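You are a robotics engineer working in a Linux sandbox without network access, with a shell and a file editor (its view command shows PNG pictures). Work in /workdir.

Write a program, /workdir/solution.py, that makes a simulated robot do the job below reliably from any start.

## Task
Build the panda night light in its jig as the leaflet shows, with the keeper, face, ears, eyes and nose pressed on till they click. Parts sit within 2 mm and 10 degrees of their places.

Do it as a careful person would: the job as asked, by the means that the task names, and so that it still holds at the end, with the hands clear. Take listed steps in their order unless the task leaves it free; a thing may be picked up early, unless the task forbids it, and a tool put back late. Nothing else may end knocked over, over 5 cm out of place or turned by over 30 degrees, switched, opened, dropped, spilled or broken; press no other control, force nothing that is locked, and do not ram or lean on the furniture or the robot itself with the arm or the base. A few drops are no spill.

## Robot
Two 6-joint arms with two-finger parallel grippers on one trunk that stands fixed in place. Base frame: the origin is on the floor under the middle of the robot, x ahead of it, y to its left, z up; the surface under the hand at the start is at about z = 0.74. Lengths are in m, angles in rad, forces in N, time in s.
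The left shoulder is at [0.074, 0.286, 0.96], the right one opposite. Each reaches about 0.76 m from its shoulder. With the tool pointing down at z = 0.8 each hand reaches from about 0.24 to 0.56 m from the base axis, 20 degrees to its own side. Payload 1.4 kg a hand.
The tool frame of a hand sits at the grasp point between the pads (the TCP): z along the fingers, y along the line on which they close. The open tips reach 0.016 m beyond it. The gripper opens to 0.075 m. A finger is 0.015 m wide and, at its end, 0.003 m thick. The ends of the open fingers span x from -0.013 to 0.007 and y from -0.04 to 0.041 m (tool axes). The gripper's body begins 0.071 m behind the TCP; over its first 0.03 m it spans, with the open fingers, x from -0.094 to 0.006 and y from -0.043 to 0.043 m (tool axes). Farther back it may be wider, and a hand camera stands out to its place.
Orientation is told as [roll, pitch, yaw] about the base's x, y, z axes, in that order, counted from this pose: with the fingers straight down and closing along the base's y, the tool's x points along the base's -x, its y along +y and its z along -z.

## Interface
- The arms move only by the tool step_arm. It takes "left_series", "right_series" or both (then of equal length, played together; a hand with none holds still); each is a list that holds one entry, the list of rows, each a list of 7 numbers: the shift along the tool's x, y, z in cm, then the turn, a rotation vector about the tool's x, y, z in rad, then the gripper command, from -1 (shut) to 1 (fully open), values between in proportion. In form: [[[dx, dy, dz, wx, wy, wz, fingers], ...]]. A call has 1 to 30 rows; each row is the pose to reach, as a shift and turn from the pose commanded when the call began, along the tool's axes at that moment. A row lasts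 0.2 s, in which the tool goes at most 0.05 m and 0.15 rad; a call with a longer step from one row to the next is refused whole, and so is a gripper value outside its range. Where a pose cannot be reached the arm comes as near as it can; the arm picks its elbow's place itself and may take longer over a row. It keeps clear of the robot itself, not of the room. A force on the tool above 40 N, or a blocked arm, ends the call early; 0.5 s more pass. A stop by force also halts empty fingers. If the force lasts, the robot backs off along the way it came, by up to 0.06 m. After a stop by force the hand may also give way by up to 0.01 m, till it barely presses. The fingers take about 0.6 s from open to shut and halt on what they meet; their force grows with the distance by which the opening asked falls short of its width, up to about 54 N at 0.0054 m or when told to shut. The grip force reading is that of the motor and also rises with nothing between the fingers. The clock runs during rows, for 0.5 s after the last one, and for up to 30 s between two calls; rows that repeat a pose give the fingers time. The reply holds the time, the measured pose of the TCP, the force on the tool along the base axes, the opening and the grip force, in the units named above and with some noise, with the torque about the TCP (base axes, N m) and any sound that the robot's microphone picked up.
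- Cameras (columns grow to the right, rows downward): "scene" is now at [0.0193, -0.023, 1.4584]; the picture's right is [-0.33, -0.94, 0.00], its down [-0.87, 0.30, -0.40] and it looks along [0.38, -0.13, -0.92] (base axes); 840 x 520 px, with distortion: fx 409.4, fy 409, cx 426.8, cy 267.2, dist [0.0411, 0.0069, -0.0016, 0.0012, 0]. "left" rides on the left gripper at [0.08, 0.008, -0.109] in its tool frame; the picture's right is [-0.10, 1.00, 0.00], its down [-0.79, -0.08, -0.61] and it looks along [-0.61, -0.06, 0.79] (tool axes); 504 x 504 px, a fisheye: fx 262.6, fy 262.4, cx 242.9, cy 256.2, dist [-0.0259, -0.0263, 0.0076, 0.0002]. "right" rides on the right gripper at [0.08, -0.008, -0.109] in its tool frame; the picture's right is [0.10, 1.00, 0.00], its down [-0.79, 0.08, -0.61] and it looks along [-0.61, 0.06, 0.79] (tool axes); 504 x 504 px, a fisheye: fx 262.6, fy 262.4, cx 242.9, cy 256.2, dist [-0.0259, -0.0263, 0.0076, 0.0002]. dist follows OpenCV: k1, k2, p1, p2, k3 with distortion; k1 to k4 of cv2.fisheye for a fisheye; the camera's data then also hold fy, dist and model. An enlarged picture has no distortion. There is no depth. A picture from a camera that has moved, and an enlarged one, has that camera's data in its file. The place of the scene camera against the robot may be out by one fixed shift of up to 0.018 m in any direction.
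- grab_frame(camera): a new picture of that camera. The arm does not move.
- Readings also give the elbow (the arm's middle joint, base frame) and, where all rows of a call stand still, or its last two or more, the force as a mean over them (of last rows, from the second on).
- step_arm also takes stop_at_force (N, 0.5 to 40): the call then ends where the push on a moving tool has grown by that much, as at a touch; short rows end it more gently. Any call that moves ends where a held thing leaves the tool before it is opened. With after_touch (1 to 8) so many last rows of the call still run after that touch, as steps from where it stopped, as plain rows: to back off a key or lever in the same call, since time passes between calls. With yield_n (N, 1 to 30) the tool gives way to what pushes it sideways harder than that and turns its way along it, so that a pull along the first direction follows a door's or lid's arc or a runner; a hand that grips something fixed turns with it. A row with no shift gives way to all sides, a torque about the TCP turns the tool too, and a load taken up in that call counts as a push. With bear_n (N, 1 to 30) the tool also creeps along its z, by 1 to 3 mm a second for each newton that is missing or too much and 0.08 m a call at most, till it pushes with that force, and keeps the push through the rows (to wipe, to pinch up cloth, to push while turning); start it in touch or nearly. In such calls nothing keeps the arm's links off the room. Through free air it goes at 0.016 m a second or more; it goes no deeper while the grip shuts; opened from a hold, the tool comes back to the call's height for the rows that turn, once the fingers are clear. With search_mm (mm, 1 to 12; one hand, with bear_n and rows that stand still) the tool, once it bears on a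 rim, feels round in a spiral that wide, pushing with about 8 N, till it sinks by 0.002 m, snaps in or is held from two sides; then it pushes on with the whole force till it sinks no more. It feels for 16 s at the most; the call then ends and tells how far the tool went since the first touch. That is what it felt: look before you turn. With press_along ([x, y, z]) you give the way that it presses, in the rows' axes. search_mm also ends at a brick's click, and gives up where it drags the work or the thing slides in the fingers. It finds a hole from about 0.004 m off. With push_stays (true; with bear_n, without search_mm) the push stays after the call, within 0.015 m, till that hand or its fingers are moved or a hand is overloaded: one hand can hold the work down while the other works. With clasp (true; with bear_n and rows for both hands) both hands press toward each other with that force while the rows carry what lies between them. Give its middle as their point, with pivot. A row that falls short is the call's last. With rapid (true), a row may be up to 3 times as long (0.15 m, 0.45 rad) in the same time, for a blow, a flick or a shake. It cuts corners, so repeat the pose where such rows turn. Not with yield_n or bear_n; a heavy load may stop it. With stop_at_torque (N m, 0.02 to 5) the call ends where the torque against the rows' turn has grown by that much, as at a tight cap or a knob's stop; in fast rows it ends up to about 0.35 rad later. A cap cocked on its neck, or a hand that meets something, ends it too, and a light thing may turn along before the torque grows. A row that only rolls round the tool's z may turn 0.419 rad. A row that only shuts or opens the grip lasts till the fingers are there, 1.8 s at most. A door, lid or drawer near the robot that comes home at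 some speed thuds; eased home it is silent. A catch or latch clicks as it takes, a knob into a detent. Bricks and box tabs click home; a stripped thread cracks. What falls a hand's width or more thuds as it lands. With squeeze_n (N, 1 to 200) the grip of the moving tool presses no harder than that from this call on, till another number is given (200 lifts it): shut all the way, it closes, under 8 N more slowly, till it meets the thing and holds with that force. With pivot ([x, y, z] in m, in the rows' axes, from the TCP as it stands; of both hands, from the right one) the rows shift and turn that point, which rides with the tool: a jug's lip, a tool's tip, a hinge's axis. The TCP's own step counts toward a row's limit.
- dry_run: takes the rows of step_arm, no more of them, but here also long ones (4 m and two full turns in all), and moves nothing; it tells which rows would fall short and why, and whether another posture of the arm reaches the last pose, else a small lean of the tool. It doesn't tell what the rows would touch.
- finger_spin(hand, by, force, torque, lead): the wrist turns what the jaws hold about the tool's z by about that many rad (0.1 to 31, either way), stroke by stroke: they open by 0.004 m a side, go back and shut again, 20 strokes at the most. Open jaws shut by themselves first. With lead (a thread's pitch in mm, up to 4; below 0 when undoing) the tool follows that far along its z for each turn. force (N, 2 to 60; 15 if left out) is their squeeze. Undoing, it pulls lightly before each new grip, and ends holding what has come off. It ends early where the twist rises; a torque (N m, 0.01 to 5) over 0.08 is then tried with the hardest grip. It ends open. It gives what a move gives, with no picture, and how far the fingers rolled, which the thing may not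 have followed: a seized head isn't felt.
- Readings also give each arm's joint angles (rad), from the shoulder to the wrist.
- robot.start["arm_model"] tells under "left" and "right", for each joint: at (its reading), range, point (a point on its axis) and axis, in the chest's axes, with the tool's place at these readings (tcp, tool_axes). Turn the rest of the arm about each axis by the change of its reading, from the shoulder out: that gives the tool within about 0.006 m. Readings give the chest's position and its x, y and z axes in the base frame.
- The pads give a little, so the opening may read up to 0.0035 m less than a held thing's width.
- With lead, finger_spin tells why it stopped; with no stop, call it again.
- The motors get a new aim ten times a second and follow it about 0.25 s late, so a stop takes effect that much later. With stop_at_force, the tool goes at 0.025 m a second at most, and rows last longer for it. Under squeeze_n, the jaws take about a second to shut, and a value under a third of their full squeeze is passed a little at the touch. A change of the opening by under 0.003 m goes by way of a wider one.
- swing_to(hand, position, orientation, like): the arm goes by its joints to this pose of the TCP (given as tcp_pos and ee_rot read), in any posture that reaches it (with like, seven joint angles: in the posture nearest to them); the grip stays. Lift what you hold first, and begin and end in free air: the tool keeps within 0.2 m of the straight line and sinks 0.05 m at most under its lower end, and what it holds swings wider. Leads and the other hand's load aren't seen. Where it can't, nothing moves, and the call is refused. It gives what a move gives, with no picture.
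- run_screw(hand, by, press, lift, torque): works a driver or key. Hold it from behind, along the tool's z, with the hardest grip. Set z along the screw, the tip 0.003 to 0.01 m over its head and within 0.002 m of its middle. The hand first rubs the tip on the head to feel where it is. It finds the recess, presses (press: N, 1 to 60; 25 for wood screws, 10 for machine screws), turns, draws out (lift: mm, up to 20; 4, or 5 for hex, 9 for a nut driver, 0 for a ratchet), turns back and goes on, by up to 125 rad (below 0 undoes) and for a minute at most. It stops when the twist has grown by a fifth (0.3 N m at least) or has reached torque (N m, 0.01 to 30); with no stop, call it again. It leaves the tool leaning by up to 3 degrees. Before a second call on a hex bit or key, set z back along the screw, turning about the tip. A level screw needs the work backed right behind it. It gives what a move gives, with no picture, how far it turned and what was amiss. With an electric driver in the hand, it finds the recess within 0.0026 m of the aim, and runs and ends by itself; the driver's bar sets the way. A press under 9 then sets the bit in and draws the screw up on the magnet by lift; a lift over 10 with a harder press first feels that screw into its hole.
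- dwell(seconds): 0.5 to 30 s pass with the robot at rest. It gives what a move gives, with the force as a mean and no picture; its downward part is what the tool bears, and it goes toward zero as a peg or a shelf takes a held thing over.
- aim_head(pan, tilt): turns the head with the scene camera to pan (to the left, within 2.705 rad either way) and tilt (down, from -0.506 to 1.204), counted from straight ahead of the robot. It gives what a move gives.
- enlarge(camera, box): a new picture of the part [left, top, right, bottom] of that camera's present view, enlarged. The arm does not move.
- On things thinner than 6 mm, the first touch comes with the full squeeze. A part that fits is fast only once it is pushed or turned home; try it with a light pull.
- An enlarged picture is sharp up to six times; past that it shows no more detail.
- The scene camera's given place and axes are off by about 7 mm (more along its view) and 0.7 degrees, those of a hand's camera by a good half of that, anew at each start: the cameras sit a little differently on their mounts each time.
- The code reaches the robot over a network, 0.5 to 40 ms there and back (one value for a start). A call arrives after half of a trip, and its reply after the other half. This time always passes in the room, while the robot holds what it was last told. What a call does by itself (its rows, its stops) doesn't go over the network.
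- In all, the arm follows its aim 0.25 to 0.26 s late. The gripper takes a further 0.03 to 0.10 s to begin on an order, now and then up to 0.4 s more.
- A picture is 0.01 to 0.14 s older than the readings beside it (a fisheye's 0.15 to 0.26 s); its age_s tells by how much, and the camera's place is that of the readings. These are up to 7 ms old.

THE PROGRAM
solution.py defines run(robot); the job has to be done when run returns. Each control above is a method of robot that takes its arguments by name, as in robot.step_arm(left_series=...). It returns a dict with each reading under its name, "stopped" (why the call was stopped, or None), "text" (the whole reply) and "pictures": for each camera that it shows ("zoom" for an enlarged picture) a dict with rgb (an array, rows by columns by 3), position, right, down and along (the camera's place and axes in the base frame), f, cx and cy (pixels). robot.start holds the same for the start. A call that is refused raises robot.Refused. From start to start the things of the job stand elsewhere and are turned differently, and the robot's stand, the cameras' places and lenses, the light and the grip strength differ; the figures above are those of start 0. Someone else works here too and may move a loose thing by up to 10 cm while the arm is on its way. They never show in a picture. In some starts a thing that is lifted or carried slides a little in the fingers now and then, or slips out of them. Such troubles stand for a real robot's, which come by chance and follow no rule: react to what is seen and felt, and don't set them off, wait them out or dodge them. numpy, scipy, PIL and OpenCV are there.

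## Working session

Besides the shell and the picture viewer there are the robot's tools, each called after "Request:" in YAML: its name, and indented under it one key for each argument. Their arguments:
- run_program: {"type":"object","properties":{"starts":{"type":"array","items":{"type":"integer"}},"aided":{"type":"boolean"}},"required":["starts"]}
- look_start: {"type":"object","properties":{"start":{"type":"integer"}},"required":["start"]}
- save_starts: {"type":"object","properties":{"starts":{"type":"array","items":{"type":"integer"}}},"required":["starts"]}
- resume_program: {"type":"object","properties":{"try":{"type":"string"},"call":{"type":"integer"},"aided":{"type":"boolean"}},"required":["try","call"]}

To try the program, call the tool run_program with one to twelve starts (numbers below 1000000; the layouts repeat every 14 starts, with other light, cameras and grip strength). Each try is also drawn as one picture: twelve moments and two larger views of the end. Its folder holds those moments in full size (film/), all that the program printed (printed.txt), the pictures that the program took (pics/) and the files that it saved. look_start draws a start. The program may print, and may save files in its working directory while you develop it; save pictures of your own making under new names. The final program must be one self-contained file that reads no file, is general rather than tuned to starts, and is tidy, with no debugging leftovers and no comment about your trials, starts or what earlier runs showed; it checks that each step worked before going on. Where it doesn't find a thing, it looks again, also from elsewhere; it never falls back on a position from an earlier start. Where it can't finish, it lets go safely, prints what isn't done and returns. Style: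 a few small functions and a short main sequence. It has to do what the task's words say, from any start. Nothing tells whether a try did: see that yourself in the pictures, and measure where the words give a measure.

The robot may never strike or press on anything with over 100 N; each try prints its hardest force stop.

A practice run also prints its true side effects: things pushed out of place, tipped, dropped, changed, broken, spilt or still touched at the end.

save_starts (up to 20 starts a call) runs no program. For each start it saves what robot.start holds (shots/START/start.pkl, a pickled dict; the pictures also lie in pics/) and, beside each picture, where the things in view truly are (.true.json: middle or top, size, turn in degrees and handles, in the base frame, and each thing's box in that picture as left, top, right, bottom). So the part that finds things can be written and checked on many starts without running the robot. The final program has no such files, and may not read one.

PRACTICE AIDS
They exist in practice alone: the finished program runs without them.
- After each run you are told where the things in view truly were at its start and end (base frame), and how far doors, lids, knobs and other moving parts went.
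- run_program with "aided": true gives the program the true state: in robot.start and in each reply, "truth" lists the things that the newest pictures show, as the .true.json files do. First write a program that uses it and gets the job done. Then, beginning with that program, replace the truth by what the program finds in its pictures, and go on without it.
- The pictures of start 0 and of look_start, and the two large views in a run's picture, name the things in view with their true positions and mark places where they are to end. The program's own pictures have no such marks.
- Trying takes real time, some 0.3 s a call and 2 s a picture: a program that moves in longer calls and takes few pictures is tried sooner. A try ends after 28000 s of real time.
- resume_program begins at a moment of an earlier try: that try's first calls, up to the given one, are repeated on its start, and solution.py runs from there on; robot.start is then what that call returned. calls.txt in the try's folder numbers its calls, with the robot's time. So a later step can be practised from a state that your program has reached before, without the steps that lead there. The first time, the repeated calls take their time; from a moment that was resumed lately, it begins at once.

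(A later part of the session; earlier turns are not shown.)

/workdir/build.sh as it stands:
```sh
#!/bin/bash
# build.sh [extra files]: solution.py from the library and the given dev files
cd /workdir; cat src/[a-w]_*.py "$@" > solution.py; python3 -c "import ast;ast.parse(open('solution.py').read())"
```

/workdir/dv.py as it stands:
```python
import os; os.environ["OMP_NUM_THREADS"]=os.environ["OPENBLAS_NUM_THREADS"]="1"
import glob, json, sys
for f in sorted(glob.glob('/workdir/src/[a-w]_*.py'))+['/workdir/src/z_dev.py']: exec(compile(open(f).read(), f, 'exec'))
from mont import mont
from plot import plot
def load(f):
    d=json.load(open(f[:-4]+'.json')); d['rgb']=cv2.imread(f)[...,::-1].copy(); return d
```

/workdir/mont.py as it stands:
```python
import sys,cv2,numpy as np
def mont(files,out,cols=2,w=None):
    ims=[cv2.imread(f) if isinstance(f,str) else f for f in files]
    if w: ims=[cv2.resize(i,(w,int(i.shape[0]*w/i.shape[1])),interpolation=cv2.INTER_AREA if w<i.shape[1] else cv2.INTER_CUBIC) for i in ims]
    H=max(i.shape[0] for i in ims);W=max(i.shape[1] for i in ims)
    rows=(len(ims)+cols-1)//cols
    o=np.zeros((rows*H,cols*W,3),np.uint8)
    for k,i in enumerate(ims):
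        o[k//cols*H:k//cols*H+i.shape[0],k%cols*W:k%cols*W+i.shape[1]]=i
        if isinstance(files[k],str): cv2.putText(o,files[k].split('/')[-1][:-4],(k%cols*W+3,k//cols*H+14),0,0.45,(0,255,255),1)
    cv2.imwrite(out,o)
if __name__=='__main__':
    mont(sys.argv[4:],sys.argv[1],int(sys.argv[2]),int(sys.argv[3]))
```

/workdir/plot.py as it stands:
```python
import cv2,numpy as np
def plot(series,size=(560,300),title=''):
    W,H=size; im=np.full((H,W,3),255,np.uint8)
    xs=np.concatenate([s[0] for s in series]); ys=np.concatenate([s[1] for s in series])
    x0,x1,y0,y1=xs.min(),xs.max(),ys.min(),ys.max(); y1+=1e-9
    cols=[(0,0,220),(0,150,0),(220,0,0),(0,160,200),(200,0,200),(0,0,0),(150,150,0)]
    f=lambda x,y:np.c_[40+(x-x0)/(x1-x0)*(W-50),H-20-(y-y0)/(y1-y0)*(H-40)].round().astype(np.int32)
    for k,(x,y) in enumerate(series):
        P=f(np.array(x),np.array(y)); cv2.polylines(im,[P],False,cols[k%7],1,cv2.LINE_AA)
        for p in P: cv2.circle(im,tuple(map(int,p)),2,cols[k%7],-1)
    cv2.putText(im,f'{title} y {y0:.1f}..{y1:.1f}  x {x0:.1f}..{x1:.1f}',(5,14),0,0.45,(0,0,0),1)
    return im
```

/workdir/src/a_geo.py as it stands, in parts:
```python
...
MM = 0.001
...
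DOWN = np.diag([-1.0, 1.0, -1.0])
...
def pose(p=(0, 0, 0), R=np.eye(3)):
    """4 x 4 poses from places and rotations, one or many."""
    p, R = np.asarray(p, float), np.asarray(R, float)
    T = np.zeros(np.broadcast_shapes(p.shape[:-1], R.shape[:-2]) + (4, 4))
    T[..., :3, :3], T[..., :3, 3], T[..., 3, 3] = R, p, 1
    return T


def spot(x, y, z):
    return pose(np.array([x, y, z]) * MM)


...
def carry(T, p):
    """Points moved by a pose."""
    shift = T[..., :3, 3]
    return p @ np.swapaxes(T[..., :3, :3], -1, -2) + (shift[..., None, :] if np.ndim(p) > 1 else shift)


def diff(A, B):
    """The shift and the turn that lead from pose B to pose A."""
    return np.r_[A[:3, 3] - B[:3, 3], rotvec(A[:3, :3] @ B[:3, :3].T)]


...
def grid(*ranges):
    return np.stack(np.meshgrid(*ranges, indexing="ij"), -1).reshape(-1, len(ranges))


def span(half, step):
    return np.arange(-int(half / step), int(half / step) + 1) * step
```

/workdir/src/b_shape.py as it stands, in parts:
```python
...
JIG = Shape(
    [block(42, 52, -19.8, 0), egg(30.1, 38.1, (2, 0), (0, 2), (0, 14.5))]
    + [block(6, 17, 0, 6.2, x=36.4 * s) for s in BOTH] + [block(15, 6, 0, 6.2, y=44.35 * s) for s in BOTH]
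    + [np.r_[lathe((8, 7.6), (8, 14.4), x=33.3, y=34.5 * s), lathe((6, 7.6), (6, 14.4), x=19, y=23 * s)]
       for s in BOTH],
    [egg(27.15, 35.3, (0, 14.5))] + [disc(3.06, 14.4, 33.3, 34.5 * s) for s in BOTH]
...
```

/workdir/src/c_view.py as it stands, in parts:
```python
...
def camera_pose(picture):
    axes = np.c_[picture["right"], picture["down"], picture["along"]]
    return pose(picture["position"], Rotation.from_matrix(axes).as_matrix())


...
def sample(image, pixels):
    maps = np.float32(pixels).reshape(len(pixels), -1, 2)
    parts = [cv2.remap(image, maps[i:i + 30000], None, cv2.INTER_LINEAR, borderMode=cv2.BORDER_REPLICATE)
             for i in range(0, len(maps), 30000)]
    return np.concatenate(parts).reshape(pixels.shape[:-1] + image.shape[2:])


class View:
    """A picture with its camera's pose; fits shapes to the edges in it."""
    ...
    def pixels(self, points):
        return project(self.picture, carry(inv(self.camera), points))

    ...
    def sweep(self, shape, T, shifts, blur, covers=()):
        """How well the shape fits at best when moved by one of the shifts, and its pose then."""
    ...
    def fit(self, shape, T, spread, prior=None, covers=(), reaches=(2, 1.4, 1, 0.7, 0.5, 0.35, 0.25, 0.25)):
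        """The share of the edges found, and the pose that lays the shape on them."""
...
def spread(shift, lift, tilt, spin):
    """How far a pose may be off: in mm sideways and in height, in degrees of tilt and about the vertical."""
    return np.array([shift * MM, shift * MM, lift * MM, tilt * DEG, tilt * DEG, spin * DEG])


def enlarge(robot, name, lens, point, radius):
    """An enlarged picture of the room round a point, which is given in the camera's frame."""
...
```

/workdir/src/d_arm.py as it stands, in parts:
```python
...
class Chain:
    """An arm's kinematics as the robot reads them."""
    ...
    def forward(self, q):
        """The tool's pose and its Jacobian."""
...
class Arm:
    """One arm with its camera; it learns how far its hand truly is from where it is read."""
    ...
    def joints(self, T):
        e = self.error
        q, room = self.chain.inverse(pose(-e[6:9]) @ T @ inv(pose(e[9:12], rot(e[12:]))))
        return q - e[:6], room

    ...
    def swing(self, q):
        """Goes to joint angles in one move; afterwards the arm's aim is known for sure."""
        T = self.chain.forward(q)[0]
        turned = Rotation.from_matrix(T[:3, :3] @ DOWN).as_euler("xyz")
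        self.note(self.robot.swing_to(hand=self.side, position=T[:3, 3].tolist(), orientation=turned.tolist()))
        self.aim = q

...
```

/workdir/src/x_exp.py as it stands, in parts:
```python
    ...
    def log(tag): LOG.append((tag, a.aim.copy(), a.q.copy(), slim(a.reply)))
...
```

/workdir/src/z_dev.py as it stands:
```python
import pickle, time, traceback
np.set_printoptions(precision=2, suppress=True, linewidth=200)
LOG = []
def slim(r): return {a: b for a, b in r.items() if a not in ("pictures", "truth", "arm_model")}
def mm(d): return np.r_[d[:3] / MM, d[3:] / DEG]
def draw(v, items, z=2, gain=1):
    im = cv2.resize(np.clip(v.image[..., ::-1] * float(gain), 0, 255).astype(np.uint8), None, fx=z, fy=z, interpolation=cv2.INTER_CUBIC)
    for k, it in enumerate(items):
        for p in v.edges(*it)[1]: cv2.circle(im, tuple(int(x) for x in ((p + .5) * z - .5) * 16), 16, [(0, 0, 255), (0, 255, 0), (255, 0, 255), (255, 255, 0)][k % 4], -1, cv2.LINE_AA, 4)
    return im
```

Request:
run_program:
  starts: [5,19]
  aided: true

```text
start 5: the program ran to its end; ended at 102 s after 61 calls; force stops 0; side effects: none; picture: runs/013_start5/film.png
truly, at the start (base frame, m): green circuit board middle [0.365, 0.075, 0.766], turned -90.0 degrees; flat mains blade middle [0.445, 0.041, 0.766], turned -90.0 degrees; orange pin keeper middle [0.287, 0.139, 0.746], turned 95.0 degrees; white panda face middle [0.451, -0.164, 0.76], turned -105.0 degrees; black panda ear middle [0.273, -0.201, 0.748], turned 39.0 degrees; black panda ear middle [0.391, 0.139, 0.761], turned -179.0 degrees; panda eye middle [0.372, 0.023, 0.759], turned 180.0 degrees; panda eye middle [0.32, -0.204, 0.759], turned 38.0 degrees; pink panda nose middle [0.308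, -0.248, 0.759], turned -148.0 degrees; night light back shell middle [0.441, -0.055, 0.783], turned -90.0 degrees; night light work board middle [0.4, -0.055, 0.759], turned -90.0 degrees; round white bulb middle [0.357, 0.245, 0.791], turned -90.0 degrees; pink outlet face middle [0.39, -0.365, 0.758], turned -90.0 degrees; pink outlet face middle [0.327, -0.43, 0.758], turned -90.0 degrees; black shade ring middle [0.36, 0.345, 0.758], turned -90.0 degrees; enamel lamp shade middle [0.475, 0.265, 0.763], turned -90.0 degrees
truly, at the end (base frame, m): green circuit board middle [0.365, 0.075, 0.766], turned -90.0 degrees; flat mains blade middle [0.445, 0.041, 0.766], turned -90.0 degrees; orange pin keeper middle [0.287, 0.139, 0.746], turned 95.0 degrees; white panda face middle [0.451, -0.164, 0.76], turned -105.0 degrees; black panda ear middle [0.273, -0.201, 0.748], turned 39.0 degrees; black panda ear middle [0.391, 0.139, 0.761], turned -179.0 degrees; panda eye middle [0.372, 0.023, 0.759], turned 180.0 degrees; panda eye middle [0.32, -0.204, 0.759], turned 38.0 degrees; pink panda nose middle [0.308, -0.248, 0.759], turned -148.0 degrees; night light back shell middle [0.441, -0.055, 0.783], turned -90.0 degrees; night light work board middle [0.4, -0.055, 0.759], turned -90.0 degrees; pink outlet face middle [0.327, -0.43, 0.758], turned -90.0 degrees; pink outlet face middle [0.39, -0.365, 0.758], turned -90.0 degrees; round white bulb middle [0.357, 0.245, 0.791], turned -90.0 degrees; pink outlet face middle [0.39, -0.43, 0.758], turned -90.0 degrees; night light leaflet middle [0.684, -0.032, 0.873], turned -91.0 degrees
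1.28]
2 0.6 [-6.78  0.37  4.17  0.03 -0.42  0.67]
skip 3
skip 4
5 0.59 [-1.59  1.01 -0.78 -0.17  0.71  0.02]
[ -2.41  -0.83   5.63  69.32 -41.73  26.96  28.11  11.35  -7.03  -0.81  -1.27   0.67   4.47  -6.03   0.01]
cart 3 [ 3.53 -4.89  8.12 -1.1  -0.86 -0.19] [-0.6, 0.7, 1.8] [-0.01, 0.04, 0.03] None
cart 6 [ 3.13 -4.58  3.55 -0.97 -0.81 -0.07] [-0.2, 0.4, 1.2] [0.02, 0.06, 0.02] None
cart 9 [ 3.63 -5.47  0.72 -1.14 -0.86 -0.08] [0.0, 0.5, 3.1] [0.05, -0.04, 0.0] None
cart 12 [ 3.83 -5.38  0.42 -1.14 -0.86 -0.08] [0.3, -1.2, 6.3] [0.03, -0.09, 0.03] None
cart 16 [ 3.82 -5.28  0.13 -1.15 -0.86 -0.08] [0.2, 0.1, 8.1] [0.06, -0.13, 0.04] None
cart 20 [ 3.53 -5.56 -0.38 -1.14 -0.86 -0.08] [-0.8, 1.4, 9.1] [0.04, -0.11, 0.05] None
cart 25 [ 3.52 -5.27 -0.87 -1.14 -0.86 -0.08] [-3.0, 2.8, 12.6] [0.02, -0.19, 0.05] None
cart 30 [ 3.52 -4.98 -1.46 -1.14 -0.8  -0.08] [-4.4, 5.7, 14.5] [0.01, -0.26, 0.07] None
joint 3 [-0.46 -0.22  3.73 -0.15 -0.15 -0.13] [-0.3, 1.0, 1.2] [0.03, 0.05, -0.02] None
joint 6 [-2.47  3.15 -4.11  0.67  0.45 -0.08] [0.2, -0.5, 4.5] [-0.02, -0.02, 0.02] None
joint 9 [-2.67  3.16 -4.9   0.78  0.45 -0.19] [0.7, -1.0, 7.3] [0.04, 0.04, 0.0] None
joint 12 [-2.96  2.86 -5.37  0.73  0.56 -0.19] [2.5, -2.8, 9.9] [0.0, 0.0, -0.01] None
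joint 16 [-3.85  3.38 -6.11  0.97  0.67 -0.18] [-0.9, 0.9, 12.7] [0.0, -0.01, -0.01] None
joint 20 [-3.75  3.18 -6.91  0.97  0.67 -0.18] [2.0, -0.6, 16.3] [0.07, 0.02, -0.04] None
joint 25 [-5.35  4.67 -9.03  1.15  0.89 -0.17] [2.6, -3.3, 21.7] [0.05, -0.02, -0.06] None
joint 30 [-5.65  5.26 -9.99  1.21  1.   -0.16] [3.0, -4.2, 25.3] [0.05, -0.07, -0.06] None
bear 5 [ 5.22 -4.13  1.59 -0.69 -0.76 -0.  ] [-2.5, 1.6, 6.2]
bear 15 [ 5.02 -4.29 -0.34 -0.8  -0.18 -0.03] time: 98.0
left_tcp_pos: [0.369, -0.0509, 0.7735]
left_ee_rot: [-0.03, -0.08, -0.038]
left_contact_force: [-5.6, 5.6, 15.3]
left_mean force: [-4.74, 5.23, 13.07]
left_ft_torque: [-0.04, -0.3, 0.1]
left_finger_gap: 0.0
left_gripper_force: 38.7
left_joint angles: [0.796, 1.002, 0.0, 1.155, 0.904, 1.604, 0.754]
left_elbow: [0.2297, 0.1294, 1.1021]
right_tcp_pos: [0.252, -0.3502, 0.9992]
right_ee_rot: [-0.002, -0.004, -0.004]
right_contact_force: [1.2, 0.1, 0.6]
right_mean force: [1.07, 0.02, 0.14]
right_ft_torque: [-0.03, -0.03, -0.05]
right_finger_gap: 0.0749
right_gripper_force: 0.1
right_joint angles: [-0.209, -0.119, 0.0, 1.859, 1.396, 1.573, -0.206]
right_elbow: [0.0493, -0.2939, 1.2209]
l
bear 25 [ 4.45 -4.82 -1.66 -0.78  1.09 -0.19] [-6.9, 7.4, 24.8]

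start 19: the program ran to its end; ended at 101 s after 61 calls; force stops 0; side effects: none; picture: runs/013_start19/film.png
truly, at the start (base frame, m): green circuit board middle [0.365, 0.075, 0.766], turned -90.0 degrees; orange pin keeper middle [0.287, 0.138, 0.746], turned 95.0 degrees; white panda face middle [0.451, -0.164, 0.76], turned -105.0 degrees; black panda ear middle [0.273, -0.201, 0.748], turned 39.0 degrees; black panda ear middle [0.391, 0.139, 0.761], turned -179.0 degrees; panda eye middle [0.372, 0.023, 0.759], turned 180.0 degrees; panda eye middle [0.32, -0.204, 0.759], turned 38.0 degrees; pink panda nose middle [0.308, -0.248, 0.759], turned -148.0 degrees; round white bulb middle [0.357, 0.245, 0.791], turned -90.0 degrees; night light back shell middle [0.441, -0.055, 0.783], turned -90.0 degrees; night light work board middle [0.4, -0.055, 0.759], turned -90.0 degrees; enamel lamp shade middle [0.475, 0.265, 0.763], turned -90.0 degrees; black shade ring middle [0.36, 0.345, 0.758], turned -90.0 degrees; pink outlet face middle [0.39, -0.365, 0.758], turned -90.0 degrees; pink outlet face middle [0.327, -0.43, 0.758], turned -90.0 degrees; brass contact strip middle [0.45, -0.4, 0.761], turned -90.0 degrees
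truly, at the end (base frame, m): green circuit board middle [0.365, 0.075, 0.766], turned -90.0 degrees; flat mains blade middle [0.445, 0.041, 0.766], turned -90.0 degrees; orange pin keeper middle [0.287, 0.138, 0.746], turned 95.0 degrees; white panda face middle [0.451, -0.164, 0.76], turned -105.0 degrees; black panda ear middle [0.273, -0.201, 0.748], turned 39.0 degrees; black panda ear middle [0.391, 0.139, 0.761], turned -179.0 degrees; panda eye middle [0.372, 0.023, 0.759], turned 180.0 degrees; panda eye middle [0.32, -0.204, 0.759], turned 38.0 degrees; pink panda nose middle [0.308, -0.248, 0.759], turned -148.0 degrees; night light back shell middle [0.441, -0.055, 0.783], turned -90.0 degrees; night light work board middle [0.4, -0.055, 0.759], turned -90.0 degrees; pink outlet face middle [0.327, -0.43, 0.758], turned -90.0 degrees; pink outlet face middle [0.39, -0.365, 0.758], turned -90.0 degrees; round white bulb middle [0.357, 0.245, 0.791], turned -90.0 degrees; pink outlet face middle [0.39, -0.43, 0.758], turned -90.0 degrees; night light leaflet middle [0.684, -0.032, 0.873], turned -91.0 degrees
 1.11  4.75 -0.17 -0.3   0.12]
skip 3
skip 4
5 0.57 [-0.41  1.42 -0.97 -0.06  0.81 -0.08]
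[-16.37  -6.3   24.95  61.78 -46.66  19.16  12.04   0.28  -2.18   0.94  -0.55  -0.29   4.73  -2.19  -0.76]
cart 3 [ 3.61 -5.07  8.13 -1.   -0.85 -0.05] [0.1, -0.5, 1.6] [0.06, 0.03, 0.0] None
cart 6 [ 3.9  -5.24  6.8  -1.   -0.96 -0.06] [0.3, -0.2, 4.4] [0.06, -0.02, 0.02] None
cart 9 [ 3.8  -5.24  6.4  -1.   -0.96 -0.06] [0.1, 0.5, 5.8] [0.04, -0.04, -0.01] None
cart 12 [ 3.52 -5.54  6.24 -0.99 -0.85 -0.05] [-1.0, 0.8, 6.8] [0.08, -0.08, 0.02] None
cart 16 [ 3.42 -5.64  5.85 -0.99 -0.85 -0.05] [-1.1, 0.7, 9.4] [0.11, -0.09, 0.04] None
cart 20 [ 3.5  -5.24  5.15 -1.   -0.85 -0.05] [-2.5, 3.2, 12.0] [0.1, -0.14, 0.02] None
cart 25 [ 3.39 -5.14  4.55 -1.   -0.85 -0.05] [-4.1, 4.0, 14.6] [0.07, -0.22, 0.06] None
cart 30 [ 3.38 -5.05  3.99 -1.12 -0.73 -0.05] [-4.8, 6.0, 17.2] [0.08, -0.29, 0.1] None
joint 3 [-0.17 -1.03  3.74 -0.19 -0.06 -0.09] [-0.3, -0.8, 1.6] [-0.01, 0.03, 0.03] None
joint 6 [-0.58 -0.24  2.22  0.04  0.05 -0.07] [-1.3, 0.0, 5.0] [0.02, -0.11, -0.02] None
joint 9 [-1.1   0.16  0.95  0.04  0.11 -0.07] [-0.1, -1.8, 8.5] [0.08, -0.14, -0.01] None
joint 12 [-1.7   0.36  0.2   0.1   0.22 -0.06] [-1.0, 0.0, 10.0] [0.01, -0.18, -0.02] None
joint 16 [-2.2   0.56 -0.94  0.22  0.33 -0.05] [-1.1, -0.1, 14.9] [-0.03, -0.23, -0.01] None
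joint 20 [-4.1   1.47 -3.19  0.51  0.61 -0.14] [-0.9, -0.4, 18.5] [-0.06, -0.19, -0.01] None
joint 25 [-4.8   1.48 -4.14  0.51  0.73 -0.2 ] [-0.2, -0.4, 21.1] [-0.1, -0.32, -0.03] None
joint 30 [-6.69  2.93 -6.1   0.93  1.24 -0.16] [-1.3, -0.4, 26.1] [-0.12, -0.48, -0.01] None
bear 5 [ 3.16 -4.35  5.06 -1.01 -0.85 -0.11] [-2.3, 1.5, 7.6]
bear 15 [ 2.98 -4.14  3.3  -0.9  -0.21 -0.12] time: 96.9
left_tcp_pos: [0.369, -0.054, 0.7733]
left_ee_rot: [-0.033, -0.092, -0.035]
left_contact_force: [-5.7, 6.4, 15.6]
left_mean force: [-5.08, 5.19, 12.94]
left_ft_torque: [0.04, -0.35, 0.12]
left_finger_gap: 0.0001
left_gripper_force: 39.1
left_joint angles: [0.803, 1.0, 0.0, 1.159, 0.894, 1.611, 0.764]
left_elbow: [0.2301, 0.1269, 1.1037]
right_tcp_pos: [0.2488, -0.3503, 1.0001]
right_ee_rot: [-0.003, 0.012, -0.005]
right_contact_force: [1.3, -0.4, 1.3]
right_mean force: [0.91, -0.01, 0.4]
right_ft_torque: [-0.01, 0.06, -0.03]
right_finger_gap: 0.075
right_gripper_force: 0.0
right_joint angles: [-0.209, -0.115, 0.0, 1.857, 1.412, 1.578, -0.204]
right_elbow: [0.0493, -0.3003, 1.2243]
bear 25 [ 2.98 -4.61  2.03 -0.78  0.94 -0.1 ] [-4.8, 6.3, 24.9]
```

```bash
cd /workdir && head -9 runs/013_start5/printed.txt; head -9 runs/013_start19/printed.txt; python3 - <<'E'
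from dv import *
for st in(5,19):
    L=pickle.load(open(f'runs/013_start{st}/log.pkl','rb')); s=pickle.load(open('shots/5/start.pkl','rb')); c=Chain(s,'left')
    for l in L:
        if l[0]=='creep': print(l[3]['time'],(l[1]-l[2])*1e3)
    D=[];TT=[]
    for l in L:
        if l[0] in('cart','joint'):
            J=c.forward(l[2])[1]; tau=-J.T@np.r_[l[3]['left_contact_force'],l[3]['left_ft_torque']]; D.append(l[1]-l[2]); TT.append(tau)
    D=np.array(D);TT=np.array(TT)
    for j in range(6): print(j,np.polyfit(D[:,j],TT[:,j],1),np.std(TT[:,j]-np.polyval(np.polyfit(D[:,j],TT[:,j],1),D[:,j])),np.ptp(D[:,j]))
E
```

```text
/workdir/runs/013_start5 True
jig 0.7303992311833054 [440.54 -49.39 779.72  -0.31  -0.32  -0.61]
skip 0
1 0.69 [ -0.9  -17.91  10.15  -0.49  -4.97  -1.28]
2 0.6 [-6.78  0.37  4.17  0.03 -0.42  0.67]
skip 3
skip 4
5 0.59 [-1.59  1.01 -0.78 -0.17  0.71  0.02]
[ -2.41  -0.83   5.63  69.32 -41.73  26.96  28.11  11.35  -7.03  -0.81  -1.27   0.67   4.47  -6.03   0.01]
/workdir/runs/013_start19 True
jig 0.7588767007284711 [426.76 -55.75 769.37  -0.29   0.19   0.  ]
skip 0
1 0.61 [ 11.93 -17.26   8.79  -0.92  -5.62  -1.37]
2 0.56 [-1.77  1.11  4.75 -0.17 -0.3   0.12]
skip 3
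skip 4
5 0.57 [-0.41  1.42 -0.97 -0.06  0.81 -0.08]
[-16.37  -6.3   24.95  61.78 -46.66  19.16  12.04   0.28  -2.18   0.94  -0.55  -0.29   4.73  -2.19  -0.76]
20.3 [  6.44  21.58 -14.38   7.93  10.88  15.01]
21.4 [  6.53  22.69 -15.65   8.    10.77  13.1 ]
22.4 [  6.24  22.16 -14.24   7.11  10.76  12.81]
23.9 [  6.15  21.32 -12.66   6.45  10.87  14.72]
26.4 [  5.23  22.02 -13.74   8.25   9.44  13.89]
30.9 [ 4.95 20.19 -9.88  6.2   9.43 13.61]
39.5 [ 3.93 17.97 -7.35  5.85  9.36 12.59]
42.1 [ -7.96 -35.17  17.2  -14.41 -13.59 -11.33]
43.2 [ -5.1  -34.98  17.08 -13.75  -6.92  -6.49]
44.2 [ -4.86 -34.31  16.23 -13.63  -7.03  -8.26]
45.7 [ -4.72 -33.84  15.75 -13.62  -7.02  -8.11]
48.2 [ -4.42 -33.69  15.89 -13.9   -7.    -7.82]
52.7 [ -3.69 -33.73  16.79 -14.73  -6.96  -7.08]
61.3 [ -2.45 -31.18  14.   -13.07  -5.43  -5.8 ]
0 [-5.95  0.02] 0.18523028198854347 0.002423874982704355
1 [83.47 -0.61] 0.6303309023458358 0.1389680467503922
2 [112.98  -0.89] 0.8107464406092371 0.05977964803790603
3 [18.21  0.29] 0.3596490699864619 0.08501140969373011
4 [7.7  0.03] 0.07931548099339403 0.06675825960435433
5 [ 4.41 -0.01] 0.0662694096239317 0.0036151907952550744
20.1 [  6.12  24.78 -20.15  12.15   9.29  15.04]
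21.1 [  5.54  22.   -14.83   6.63   6.17  11.33]
22.1 [  5.4   21.67 -14.19   6.33   6.16  11.18]
23.6 [  5.03  20.84 -12.62   5.68   6.26  12.81]
26.1 [  4.35  20.68 -12.2    6.11   5.53  12.18]
30.6 [ 3.48 19.32 -9.64  4.85  5.47 11.31]
39.1 [ 2.97 18.23 -8.44  6.1   6.87 10.88]
41.8 [ -7.77 -31.16  11.86 -10.85 -13.15 -11.75]
42.8 [ -7.23 -29.44   9.44  -6.52 -10.79  -9.03]
43.8 [ -7.09 -29.11   8.8   -6.22 -10.78  -8.89]
45.3 [ -6.94 -29.29   9.56  -6.79 -10.77  -8.74]
47.8 [ -6.32 -29.15   9.59  -7.75 -10.18 -10.18]
52.3 [ -5.45 -28.17   8.57  -7.67 -10.11  -9.3 ]
60.8 [ -4.08 -25.39   4.91  -5.34  -8.57  -7.87]
0 [24.68 -0.19] 0.26746155542122124 0.0038363213323013845
1 [78.9  -0.52] 0.35875165104073153 0.1433144355589423
2 [92.22 -0.88] 0.43983525678267094 0.06414386700402042
3 [16.82  0.17] 0.21169906251261683 0.09597899926942666
4 [6.41 0.09] 0.06980939325320897 0.07069120995987599
5 [6.45 0.02] 0.05965622231322846 0.003944980980921442
```

```bash
cd /workdir && cat >> dv.py <<'E'
def ortho(v,T,xr,yr,res,grid=0.02,gain=1):
    xs=np.arange(xr[1],xr[0],-res); ys=np.arange(yr[1],yr[0],-res)
    P=np.stack([*np.meshgrid(xs,ys,indexing='ij'),np.zeros((len(xs),len(ys)))],-1)
    im=np.clip(sample(v.image,v.pixels(carry(T,P.reshape(-1,3))).reshape(len(xs),len(ys),2))[...,::-1]*gain,0,255).astype(np.uint8).copy()
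    if grid:
        o=im.copy()
        for x in np.arange(np.ceil(xr[0]/grid),xr[1]/grid)*grid:
            r=int(round((xr[1]-x)/res)); cv2.line(o,(0,r),(9999,r),(255,255,0),1); cv2.putText(im,f'{x*1e3:.0f}',(2,r-2),0,.4,(0,255,255),1)
        for y in np.arange(np.ceil(yr[0]/grid),yr[1]/grid)*grid:
            r=int(round((yr[1]-y)/res)); cv2.line(o,(r,0),(r,9999),(255,255,0),1); cv2.putText(im,f'{y*1e3:.0f}',(r+2,12),0,.4,(0,255,255),1)
        im=cv2.addWeighted(im,.75,o,.25,0)
    return im
E
cat > src/x_data.py <<'E'
def run(robot):
    A = {s: Arm(robot, s) for s in ('left','right')}
    for s, y in (('left',.4),('right',-.4)): A[s].swing(A[s].joints(pose([.2,y,1.02],DOWN))[0])
    robot.aim_head(pan=0, tilt=0.98); r = robot.grab_frame(camera='scene'); p = r['pictures']['scene']; v = View(p, camera_pose(p))
    sc, T = v.sweep(JIG, pose([.44,0,.772]), grid(span(.2,.004),span(.25,.004),[0]), 4*MM)
    out = dict(full=p, T=T, truth=robot.start['truth']+r['truth'], zooms=[])
    for x, y, rad in [(-35,0,.18),(0,0,.08)] + [(x,y,.085) for x in(-110,20) for y in(-190,0,190)]+[(110,y,.085) for y in(-190,0,190)]:
        out['zooms'].append(enlarge(robot, 'scene', p, carry(inv(v.camera), carry(T, np.array([x,y,-20])*MM)), rad))
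    pickle.dump(out, open('log.pkl','wb'))
E
./build.sh src/z_dev.py src/x_data.py; grep -h -A12 '"night light leaflet"' shots/*/pics/000_*.true.json | head -0; python3 - <<'E'
import json,glob
for s in range(14):
    for f in glob.glob(f'/workdir/shots/{s}/pics/*.true.json'):
        for t in json.load(open(f))['things']:
            if 'leaflet' in t['name'] and 'night' in t['name']: print(s,t['centre'],t['size'],t['yaw'],t['tilt'],t['foot_top_z'])
E
```

```text
(no output)
```

Request:
run_program:
  starts: [14,16,18,20,21,24,25,26,27]
  aided: true

```text
start 14: the program ran to its end; ended at 5 s after 15 calls; force stops 0; side effects: none; picture: runs/014_start14/film.png
truly, at the start (base frame, m): green circuit board middle [0.265, 0.075, 0.766], turned -90.0 degrees; flat mains blade middle [0.345, 0.079, 0.766], turned -90.0 degrees; flat mains blade middle [0.345, 0.041, 0.766], turned -90.0 degrees; orange pin keeper middle [0.249, -0.008, 0.758], turned -142.0 degrees; white panda face middle [0.384, -0.246, 0.76], turned -127.0 degrees; black panda ear middle [0.384, 0.089, 0.761], turned -133.0 degrees; black panda ear middle [0.179, -0.32, 0.748], turned 116.0 degrees; panda eye middle [0.248, -0.108, 0.759], turned -79.0 degrees; panda eye middle [0.23, -0.054, 0.759], turned 138.0 degrees; pink panda nose middle [0.179, -0.052, 0.747], turned -41.0 degrees; night light back shell middle [0.341, -0.055, 0.783], turned -90.0 degrees; night light work board middle [0.3, -0.055, 0.759], turned -90.0 degrees; round white bulb middle [0.257, 0.245, 0.791], turned -90.0 degrees; pink outlet face middle [0.29, -0.365, 0.758], turned -90.0 degrees; brass contact strip middle [0.35, -0.4, 0.761], turned -90.0 degrees; brass contact strip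 middle [0.39, -0.4, 0.761], turned -90.0 degrees
truly, at the end (base frame, m): green circuit board middle [0.265, 0.075, 0.766], turned -90.0 degrees; flat mains blade middle [0.345, 0.079, 0.766], turned -90.0 degrees; flat mains blade middle [0.345, 0.041, 0.766], turned -90.0 degrees; orange pin keeper middle [0.249, -0.008, 0.758], turned -142.0 degrees; white panda face middle [0.384, -0.246, 0.76], turned -127.0 degrees; black panda ear middle [0.384, 0.089, 0.761], turned -133.0 degrees; black panda ear middle [0.179, -0.32, 0.748], turned 116.0 degrees; panda eye middle [0.248, -0.108, 0.759], turned -79.0 degrees; panda eye middle [0.23, -0.054, 0.759], turned 138.0 degrees; pink panda nose middle [0.179, -0.052, 0.747], turned -41.0 degrees; pink outlet face middle [0.227, -0.43, 0.758], turned -90.0 degrees; black shade ring middle [0.26, 0.345, 0.758], turned -90.0 degrees; round white bulb middle [0.257, 0.245, 0.791], turned -90.0 degrees; pink outlet face middle [0.29, -0.43, 0.758], turned -90.0 degrees; pink outlet face middle [0.29, -0.365, 0.758], turned -90.0 degrees; brass contact strip middle [0.35, -0.4, 0.761], turned -90.0 degrees

start 16: the program ran to its end; ended at 5 s after 15 calls; force stops 0; side effects: none; picture: runs/014_start16/film.png
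truly, at the start (base frame, m): green circuit board middle [0.365, 0.025, 0.766], turned -90.0 degrees; flat mains blade middle [0.445, 0.029, 0.766], turned -90.0 degrees; flat mains blade middle [0.445, -0.009, 0.766], turned -90.0 degrees; orange pin keeper middle [0.29, -0.027, 0.752], turned 53.0 degrees; white panda face middle [0.307, -0.288, 0.76], turned 103.0 degrees; black panda ear middle [0.41, -0.284, 0.761], turned 95.0 degrees; black panda ear middle [0.405, -0.184, 0.761], turned -81.0 degrees; panda eye middle [0.45, -0.346, 0.748], turned 1.0 degrees; panda eye middle [0.281, -0.098, 0.747], turned 172.0 degrees; pink panda nose middle [0.515, -0.262, 0.747], turned -56.0 degrees; night light back shell middle [0.441, -0.105, 0.783], turned -90.0 degrees; round white bulb middle [0.357, 0.195, 0.791], turned -90.0 degrees; night light work board middle [0.4, -0.105, 0.759], turned -90.0 degrees; pink outlet face middle [0.39, -0.415, 0.758], turned -90.0 degrees; brass contact strip middle [0.45, -0.45, 0.761], turned -90.0 degrees; pink outlet face middle [0.327, -0.48, 0.758], turned -90.0 degrees
truly, at the end (base frame, m): green circuit board middle [0.365, 0.025, 0.766], turned -90.0 degrees; flat mains blade middle [0.445, 0.029, 0.766], turned -90.0 degrees; flat mains blade middle [0.445, -0.009, 0.766], turned -90.0 degrees; orange pin keeper middle [0.29, -0.027, 0.752], turned 53.0 degrees; white panda face middle [0.307, -0.288, 0.76], turned 103.0 degrees; black panda ear middle [0.41, -0.284, 0.761], turned 95.0 degrees; black panda ear middle [0.405, -0.184, 0.761], turned -81.0 degrees; panda eye middle [0.45, -0.346, 0.748], turned 1.0 degrees; panda eye middle [0.281, -0.098, 0.747], turned 172.0 degrees; pink panda nose middle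 [0.515, -0.262, 0.747], turned -56.0 degrees; pink outlet face middle [0.327, -0.48, 0.758], turned -90.0 degrees; pink outlet face middle [0.39, -0.415, 0.758], turned -90.0 degrees; black shade ring middle [0.36, 0.295, 0.758], turned -90.0 degrees; pink outlet face middle [0.39, -0.48, 0.758], turned -90.0 degrees; round white bulb middle [0.357, 0.195, 0.791], turned -90.0 degrees; shaded lamp work board middle [0.425, 0.41, 0.757], turned -90.0 degrees

start 18: the program ran to its end; ended at 4 s after 15 calls; force stops 0; side effects: none; picture: runs/014_start18/film.png
truly, at the start (base frame, m): green circuit board middle [0.415, 0.125, 0.766], turned -90.0 degrees; orange pin keeper middle [0.517, 0.167, 0.758], turned -152.0 degrees; white panda face middle [0.538, -0.161, 0.76], turned -168.0 degrees; black panda ear middle [0.329, 0.025, 0.748], turned -112.0 degrees; black panda ear middle [0.392, 0.065, 0.761], turned 174.0 degrees; panda eye middle [0.496, -0.223, 0.758], turned -179.0 degrees; panda eye middle [0.59, -0.074, 0.746], turned -49.0 degrees; pink panda nose middle [0.572, -0.01, 0.747], turned 136.0 degrees; black shade ring middle [0.41, 0.395, 0.758], turned -90.0 degrees; round white bulb middle [0.407, 0.295, 0.791], turned -90.0 degrees; night light back shell middle [0.491, -0.005, 0.783], turned -90.0 degrees; night light work board middle [0.45, -0.005, 0.759], turned -90.0 degrees; shaded lamp work board middle [0.475, 0.51, 0.757], turned -90.0 degrees; pink outlet face middle [0.44, -0.315, 0.758], turned -90.0 degrees; lamp plinth middle [0.525, 0.51, 0.769], turned -90.0 degrees; pink outlet face middle [0.377, -0.38, 0.758], turned -90.0 degrees
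truly, at the end (base frame, m): green circuit board middle [0.415, 0.125, 0.766], turned -90.0 degrees; flat mains blade middle [0.495, 0.129, 0.766], turned -90.0 degrees; flat mains blade middle [0.495, 0.091, 0.766], turned -90.0 degrees; orange pin keeper middle [0.517, 0.167, 0.758], turned -152.0 degrees; white panda face middle [0.538, -0.161, 0.76], turned -168.0 degrees; black panda ear middle [0.329, 0.025, 0.748], turned -112.0 degrees; black panda ear middle [0.392, 0.065, 0.761], turned 174.0 degrees; panda eye middle [0.496, -0.223, 0.758], turned -179.0 degrees; panda eye middle [0.59, -0.074, 0.746], turned -49.0 degrees; pink panda nose middle [0.572, -0.01, 0.747], turned 136.0 degrees; pink outlet face middle [0.377, -0.38, 0.758], turned -90.0 degrees; round white bulb middle [0.407, 0.295, 0.791], turned -90.0 degrees; black shade ring middle [0.41, 0.395, 0.758], turned -90.0 degrees; upper block shell middle [0.393, -0.555, 0.759], turned -90.0 degrees; pink outlet face middle [0.44, -0.38, 0.758], turned -90.0 degrees; pink outlet face middle [0.44, -0.315, 0.758], turned -90.0 degrees

start 20: the program ran to its end; ended at 5 s after 15 calls; force stops 0; side effects: none; picture: runs/014_start20/film.png
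truly, at the start (base frame, m): green circuit board middle [0.365, 0.125, 0.766], turned -90.0 degrees; flat mains blade middle [0.445, 0.129, 0.766], turned -90.0 degrees; orange pin keeper middle [0.513, 0.041, 0.746], turned -99.0 degrees; white panda face middle [0.5, -0.157, 0.759], turned -108.0 degrees; black panda ear middle [0.353, -0.008, 0.761], turned 174.0 degrees; black panda ear middle [0.323, -0.274, 0.748], turned 97.0 degrees; panda eye middle [0.308, 0.063, 0.759], turned -157.0 degrees; panda eye middle [0.52, -0.078, 0.747], turned -24.0 degrees; pink panda nose middle [0.28, -0.166, 0.747], turned -61.0 degrees; round white bulb middle [0.357, 0.295, 0.791], turned -90.0 degrees; night light back shell middle [0.441, -0.005, 0.783], turned -90.0 degrees; night light work board middle [0.4, -0.005, 0.759], turned -90.0 degrees; pink outlet face middle [0.39, -0.315, 0.758], turned -90.0 degrees; pink outlet face middle [0.327, -0.38, 0.758], turned -90.0 degrees; pink outlet face middle [0.39, -0.38, 0.758], turned -90.0 degrees; brass contact strip middle [0.45, -0.35, 0.761], turned -90.0 degrees
truly, at the end (base frame, m): green circuit board middle [0.365, 0.125, 0.766], turned -90.0 degrees; flat mains blade middle [0.445, 0.129, 0.766], turned -90.0 degrees; flat mains blade middle [0.445, 0.091, 0.766], turned -90.0 degrees; orange pin keeper middle [0.513, 0.041, 0.746], turned -99.0 degrees; white panda face middle [0.5, -0.157, 0.759], turned -108.0 degrees; black panda ear middle [0.353, -0.008, 0.761], turned 174.0 degrees; black panda ear middle [0.323, -0.274, 0.748], turned 97.0 degrees; panda eye middle [0.308, 0.063, 0.759], turned -157.0 degrees; panda eye middle [0.52, -0.078, 0.747], turned -24.0 degrees; pink panda nose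 middle [0.28, -0.166, 0.747], turned -61.0 degrees; pink outlet face middle [0.327, -0.38, 0.758], turned -90.0 degrees; round white bulb middle [0.357, 0.295, 0.791], turned -90.0 degrees; black shade ring middle [0.36, 0.395, 0.758], turned -90.0 degrees; pink outlet face middle [0.39, -0.38, 0.758], turned -90.0 degrees; upper block shell middle [0.343, -0.555, 0.759], turned -90.0 degrees; pink outlet face middle [0.39, -0.315, 0.758], turned -90.0 degrees

start 21: the program ran to its end; ended at 5 s after 15 calls; force stops 0; side effects: none; picture: runs/014_start21/film.png
truly, at the start (base frame, m): green circuit board middle [0.365, 0.025, 0.766], turned -90.0 degrees; flat mains blade middle [0.445, 0.029, 0.766], turned -90.0 degrees; flat mains blade middle [0.445, -0.009, 0.766], turned -90.0 degrees; orange pin keeper middle [0.337, -0.048, 0.758], turned 179.0 degrees; white panda face middle [0.472, -0.282, 0.76], turned 36.0 degrees; black panda ear middle [0.35, -0.108, 0.761], turned -26.0 degrees; black panda ear middle [0.278, -0.236, 0.748], turned -43.0 degrees; panda eye middle [0.292, 0.008, 0.747], turned 135.0 degrees; panda eye middle [0.383, -0.378, 0.746], turned 123.0 degrees; pink panda nose middle [0.317, -0.31, 0.759], turned -60.0 degrees; black shade ring middle [0.36, 0.295, 0.758], turned -90.0 degrees; shaded lamp work board middle [0.425, 0.41, 0.757], turned -90.0 degrees; round white bulb middle [0.357, 0.195, 0.791], turned -90.0 degrees; lamp plinth middle [0.475, 0.41, 0.769], turned -90.0 degrees; night light back shell middle [0.441, -0.105, 0.783], turned -90.0 degrees; pink outlet face middle [0.39, -0.415, 0.758], turned -90.0 degrees
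truly, at the end (base frame, m): green circuit board middle [0.365, 0.025, 0.766], turned -90.0 degrees; flat mains blade middle [0.445, 0.029, 0.766], turned -90.0 degrees; flat mains blade middle [0.445, -0.009, 0.766], turned -90.0 degrees; orange pin keeper middle [0.337, -0.048, 0.758], turned 179.0 degrees; white panda face middle [0.472, -0.282, 0.76], turned 36.0 degrees; black panda ear middle [0.35, -0.108, 0.761], turned -26.0 degrees; black panda ear middle [0.278, -0.236, 0.748], turned -43.0 degrees; panda eye middle [0.292, 0.008, 0.747], turned 135.0 degrees; panda eye middle [0.383, -0.378, 0.746], turned 123.0 degrees; pink panda nose middle [0.317, -0.31, 0.759], turned -60.0 degrees; pink outlet face middle [0.327, -0.48, 0.758], turned -90.0 degrees; pink outlet face middle [0.39, -0.415, 0.758], turned -90.0 degrees; black shade ring middle [0.36, 0.295, 0.758], turned -90.0 degrees; pink outlet face middle [0.39, -0.48, 0.758], turned -90.0 degrees; round white bulb middle [0.357, 0.195, 0.791], turned -90.0 degrees; shaded lamp work board middle [0.425, 0.41, 0.757], turned -90.0 degrees

start 24: the program ran to its end; ended at 5 s after 15 calls; force stops 0; side effects: none; picture: runs/014_start24/film.png
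truly, at the start (base frame, m): green circuit board middle [0.365, 0.125, 0.766], turned -90.0 degrees; flat mains blade middle [0.445, 0.129, 0.766], turned -90.0 degrees; flat mains blade middle [0.445, 0.091, 0.766], turned -90.0 degrees; orange pin keeper middle [0.491, -0.096, 0.758], turned 74.0 degrees; white panda face middle [0.328, 0.021, 0.76], turned 18.0 degrees; black panda ear middle [0.421, -0.185, 0.761], turned 12.0 degrees; black panda ear middle [0.352, -0.165, 0.76], turned 163.0 degrees; panda eye middle [0.499, 0.037, 0.758], turned -88.0 degrees; panda eye middle [0.279, -0.128, 0.747], turned -140.0 degrees; round white bulb middle [0.357, 0.295, 0.791], turned -90.0 degrees; night light back shell middle [0.441, -0.005, 0.783], turned -90.0 degrees; night light work board middle [0.4, -0.005, 0.759], turned -90.0 degrees; pink outlet face middle [0.39, -0.315, 0.758], turned -90.0 degrees; pink outlet face middle [0.327, -0.38, 0.758], turned -90.0 degrees; enamel lamp shade middle [0.475, 0.315, 0.763], turned -90.0 degrees; pink outlet face middle [0.39, -0.38, 0.758], turned -90.0 degrees
truly, at the end (base frame, m): green circuit board middle [0.365, 0.125, 0.766], turned -90.0 degrees; flat mains blade middle [0.445, 0.129, 0.766], turned -90.0 degrees; flat mains blade middle [0.445, 0.091, 0.766], turned -90.0 degrees; orange pin keeper middle [0.491, -0.096, 0.758], turned 74.0 degrees; white panda face middle [0.328, 0.021, 0.76], turned 18.0 degrees; black panda ear middle [0.421, -0.185, 0.761], turned 12.0 degrees; black panda ear middle [0.352, -0.165, 0.76], turned 163.0 degrees; panda eye middle [0.499, 0.037, 0.758], turned -88.0 degrees; panda eye middle [0.279, -0.128, 0.747], turned -140.0 degrees; pink panda nose middle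 [0.51, -0.191, 0.747], turned -50.0 degrees; round white bulb middle [0.357, 0.295, 0.791], turned -90.0 degrees; pink outlet face middle [0.327, -0.38, 0.758], turned -90.0 degrees; black shade ring middle [0.36, 0.395, 0.758], turned -90.0 degrees; pink outlet face middle [0.39, -0.38, 0.758], turned -90.0 degrees; upper block shell middle [0.343, -0.555, 0.759], turned -90.0 degrees; pink outlet face middle [0.39, -0.315, 0.758], turned -90.0 degrees

start 25: the program ran to its end; ended at 5 s after 15 calls; force stops 0; side effects: none; picture: runs/014_start25/film.png
truly, at the start (base frame, m): green circuit board middle [0.465, 0.175, 0.766], turned -90.0 degrees; orange pin keeper middle [0.373, 0.159, 0.746], turned 178.0 degrees; white panda face middle [0.555, -0.146, 0.76], turned 33.0 degrees; black panda ear middle [0.385, -0.034, 0.748], turned 21.0 degrees; black panda ear middle [0.515, 0.229, 0.761], turned 39.0 degrees; panda eye middle [0.382, -0.158, 0.747], turned 175.0 degrees; round white bulb middle [0.457, 0.345, 0.791], turned -90.0 degrees; black shade ring middle [0.46, 0.445, 0.758], turned -90.0 degrees; night light work board middle [0.5, 0.045, 0.759], turned -90.0 degrees; pink outlet face middle [0.49, -0.265, 0.758], turned -90.0 degrees; pink outlet face middle [0.427, -0.33, 0.758], turned -90.0 degrees; night light back shell middle [0.541, 0.045, 0.783], turned -90.0 degrees; pink outlet face middle [0.49, -0.33, 0.758], turned -90.0 degrees; shaded lamp work board middle [0.525, 0.56, 0.757], turned -90.0 degrees; brass contact strip middle [0.55, -0.3, 0.761], turned -90.0 degrees; lamp plinth middle [0.575, 0.56, 0.769], turned -90.0 degrees
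truly, at the end (base frame, m): green circuit board middle [0.465, 0.175, 0.766], turned -90.0 degrees; flat mains blade middle [0.545, 0.179, 0.766], turned -90.0 degrees; flat mains blade middle [0.545, 0.141, 0.766], turned -90.0 degrees; orange pin keeper middle [0.373, 0.159, 0.746], turned 178.0 degrees; white panda face middle [0.555, -0.146, 0.76], turned 33.0 degrees; black panda ear middle [0.385, -0.034, 0.748], turned 21.0 degrees; black panda ear middle [0.515, 0.229, 0.761], turned 39.0 degrees; panda eye middle [0.593, 0.005, 0.759], turned -62.0 degrees; panda eye middle [0.382, -0.158, 0.747], turned 175.0 degrees; pink panda nose middle [0.546, -0.078, 0.759], turned 167.0 degrees; round white bulb middle [0.457, 0.345, 0.791], turned -90.0 degrees; pink outlet face middle [0.427, -0.33, 0.758], turned -90.0 degrees; upper block shell middle [0.443, -0.505, 0.759], turned -90.0 degrees; black shade ring middle [0.46, 0.445, 0.758], turned -90.0 degrees; pink outlet face middle [0.49, -0.33, 0.758], turned -90.0 degrees; pink outlet face middle [0.49, -0.265, 0.758], turned -90.0 degrees

start 26: the program ran to its end; ended at 5 s after 15 calls; force stops 0; side effects: none; picture: runs/014_start26/film.png
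truly, at the start (base frame, m): green circuit board middle [0.465, 0.075, 0.766], turned -90.0 degrees; flat mains blade middle [0.545, 0.041, 0.766], turned -90.0 degrees; orange pin keeper middle [0.475, 0.153, 0.758], turned -122.0 degrees; white panda face middle [0.559, -0.241, 0.76], turned 30.0 degrees; black panda ear middle [0.45, -0.219, 0.761], turned -109.0 degrees; black panda ear middle [0.468, 0.018, 0.761], turned 79.0 degrees; panda eye middle [0.375, -0.19, 0.747], turned -63.0 degrees; panda eye middle [0.482, -0.078, 0.759], turned -137.0 degrees; pink panda nose middle [0.631, -0.067, 0.747], turned -35.0 degrees; round white bulb middle [0.457, 0.245, 0.791], turned -90.0 degrees; night light work board middle [0.5, -0.055, 0.759], turned -90.0 degrees; night light back shell middle [0.541, -0.055, 0.783], turned -90.0 degrees; black shade ring middle [0.46, 0.345, 0.758], turned -90.0 degrees; pink outlet face middle [0.49, -0.365, 0.758], turned -90.0 degrees; enamel lamp shade middle [0.575, 0.265, 0.763], turned -90.0 degrees; pink outlet face middle [0.427, -0.43, 0.758], turned -90.0 degrees
truly, at the end (base frame, m): green circuit board middle [0.465, 0.075, 0.766], turned -90.0 degrees; flat mains blade middle [0.545, 0.079, 0.766], turned -90.0 degrees; flat mains blade middle [0.545, 0.041, 0.766], turned -90.0 degrees; orange pin keeper middle [0.475, 0.153, 0.758], turned -122.0 degrees; white panda face middle [0.559, -0.241, 0.76], turned 30.0 degrees; black panda ear middle [0.45, -0.219, 0.761], turned -109.0 degrees; black panda ear middle [0.468, 0.018, 0.761], turned 79.0 degrees; panda eye middle [0.375, -0.19, 0.747], turned -63.0 degrees; panda eye middle [0.482, -0.078, 0.759], turned -137.0 degrees; pink panda nose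 middle [0.631, -0.067, 0.747], turned -35.0 degrees; pink outlet face middle [0.427, -0.43, 0.758], turned -90.0 degrees; black shade ring middle [0.46, 0.345, 0.758], turned -90.0 degrees; round white bulb middle [0.457, 0.245, 0.791], turned -90.0 degrees; pink outlet face middle [0.49, -0.43, 0.758], turned -90.0 degrees; pink outlet face middle [0.49, -0.365, 0.758], turned -90.0 degrees; upper block shell middle [0.443, -0.605, 0.759], turned -90.0 degrees

start 27: the program ran to its end; ended at 5 s after 15 calls; force stops 0; side effects: none; picture: runs/014_start27/film.png
truly, at the start (base frame, m): green circuit board middle [0.465, 0.125, 0.766], turned -90.0 degrees; flat mains blade middle [0.545, 0.129, 0.766], turned -90.0 degrees; flat mains blade middle [0.545, 0.091, 0.766], turned -90.0 degrees; orange pin keeper middle [0.662, 0.131, 0.746], turned -66.0 degrees; white panda face middle [0.558, -0.093, 0.76], turned -165.0 degrees; black panda ear middle [0.557, -0.266, 0.748], turned 151.0 degrees; black panda ear middle [0.405, 0.019, 0.761], turned -131.0 degrees; panda eye middle [0.625, 0.029, 0.747], turned 78.0 degrees; panda eye middle [0.492, -0.273, 0.746], turned 180.0 degrees; pink panda nose middle [0.38, -0.024, 0.747], turned 50.0 degrees; round white bulb middle [0.457, 0.295, 0.791], turned -90.0 degrees; night light work board middle [0.5, -0.005, 0.759], turned -90.0 degrees; night light back shell middle [0.541, -0.005, 0.783], turned -90.0 degrees; pink outlet face middle [0.49, -0.315, 0.758], turned -90.0 degrees; pink outlet face middle [0.427, -0.38, 0.758], turned -90.0 degrees; black shade ring middle [0.46, 0.395, 0.758], turned -90.0 degrees
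truly, at the end (base frame, m): green circuit board middle [0.465, 0.125, 0.766], turned -90.0 degrees; flat mains blade middle [0.545, 0.129, 0.766], turned -90.0 degrees; flat mains blade middle [0.545, 0.091, 0.766], turned -90.0 degrees; orange pin keeper middle [0.662, 0.131, 0.746], turned -66.0 degrees; white panda face middle [0.558, -0.093, 0.76], turned -165.0 degrees; black panda ear middle [0.557, -0.266, 0.748], turned 151.0 degrees; black panda ear middle [0.405, 0.019, 0.761], turned -131.0 degrees; panda eye middle [0.625, 0.029, 0.747], turned 78.0 degrees; panda eye middle [0.492, -0.273, 0.746], turned 180.0 degrees; pink panda nose middle [0.38, -0.024, 0.747], turned 50.0 degrees; pink outlet face middle [0.427, -0.38, 0.758], turned -90.0 degrees; round white bulb middle [0.457, 0.295, 0.791], turned -90.0 degrees; black shade ring middle [0.46, 0.395, 0.758], turned -90.0 degrees; upper block shell middle [0.443, -0.555, 0.759], turned -90.0 degrees; pink outlet face middle [0.49, -0.38, 0.758], turned -90.0 degrees; pink outlet face middle [0.49, -0.315, 0.758], turned -90.0 degrees
```

```bash
cd /workdir
python3 - <<'E'
from dv import *
ims=[]
for st,z in((27,-12),(14,-32)):
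    d=pickle.load(open(f'runs/014_start{st}/log.pkl','rb')); p=d['zooms'][1]; v=View(p,camera_pose(p))
    sc, T = v.fit(JIG, v.sweep(JIG, d['T'], grid(span(.01,.001),span(.01,.001),[0]), 2*MM)[1], spread(10,10,1,3)); print(sc,mm(diff(T,np.eye(4))))
    p=d['zooms'][0]; v=View(p,camera_pose(p))
    ims.append(ortho(v,T@spot(0,0,z),(-.2,.23 if z<-20 else .1),(-.32,.32),.0004,gain=1.3))
cv2.imwrite('m.png',np.vstack(ims))
E
```

```text
0.6866098257396465 [524.64  -7.82 779.12   0.25  -0.14  -0.14]
0.7643332259349332 [328.88 -46.02 755.52   0.19   0.57   0.86]
```

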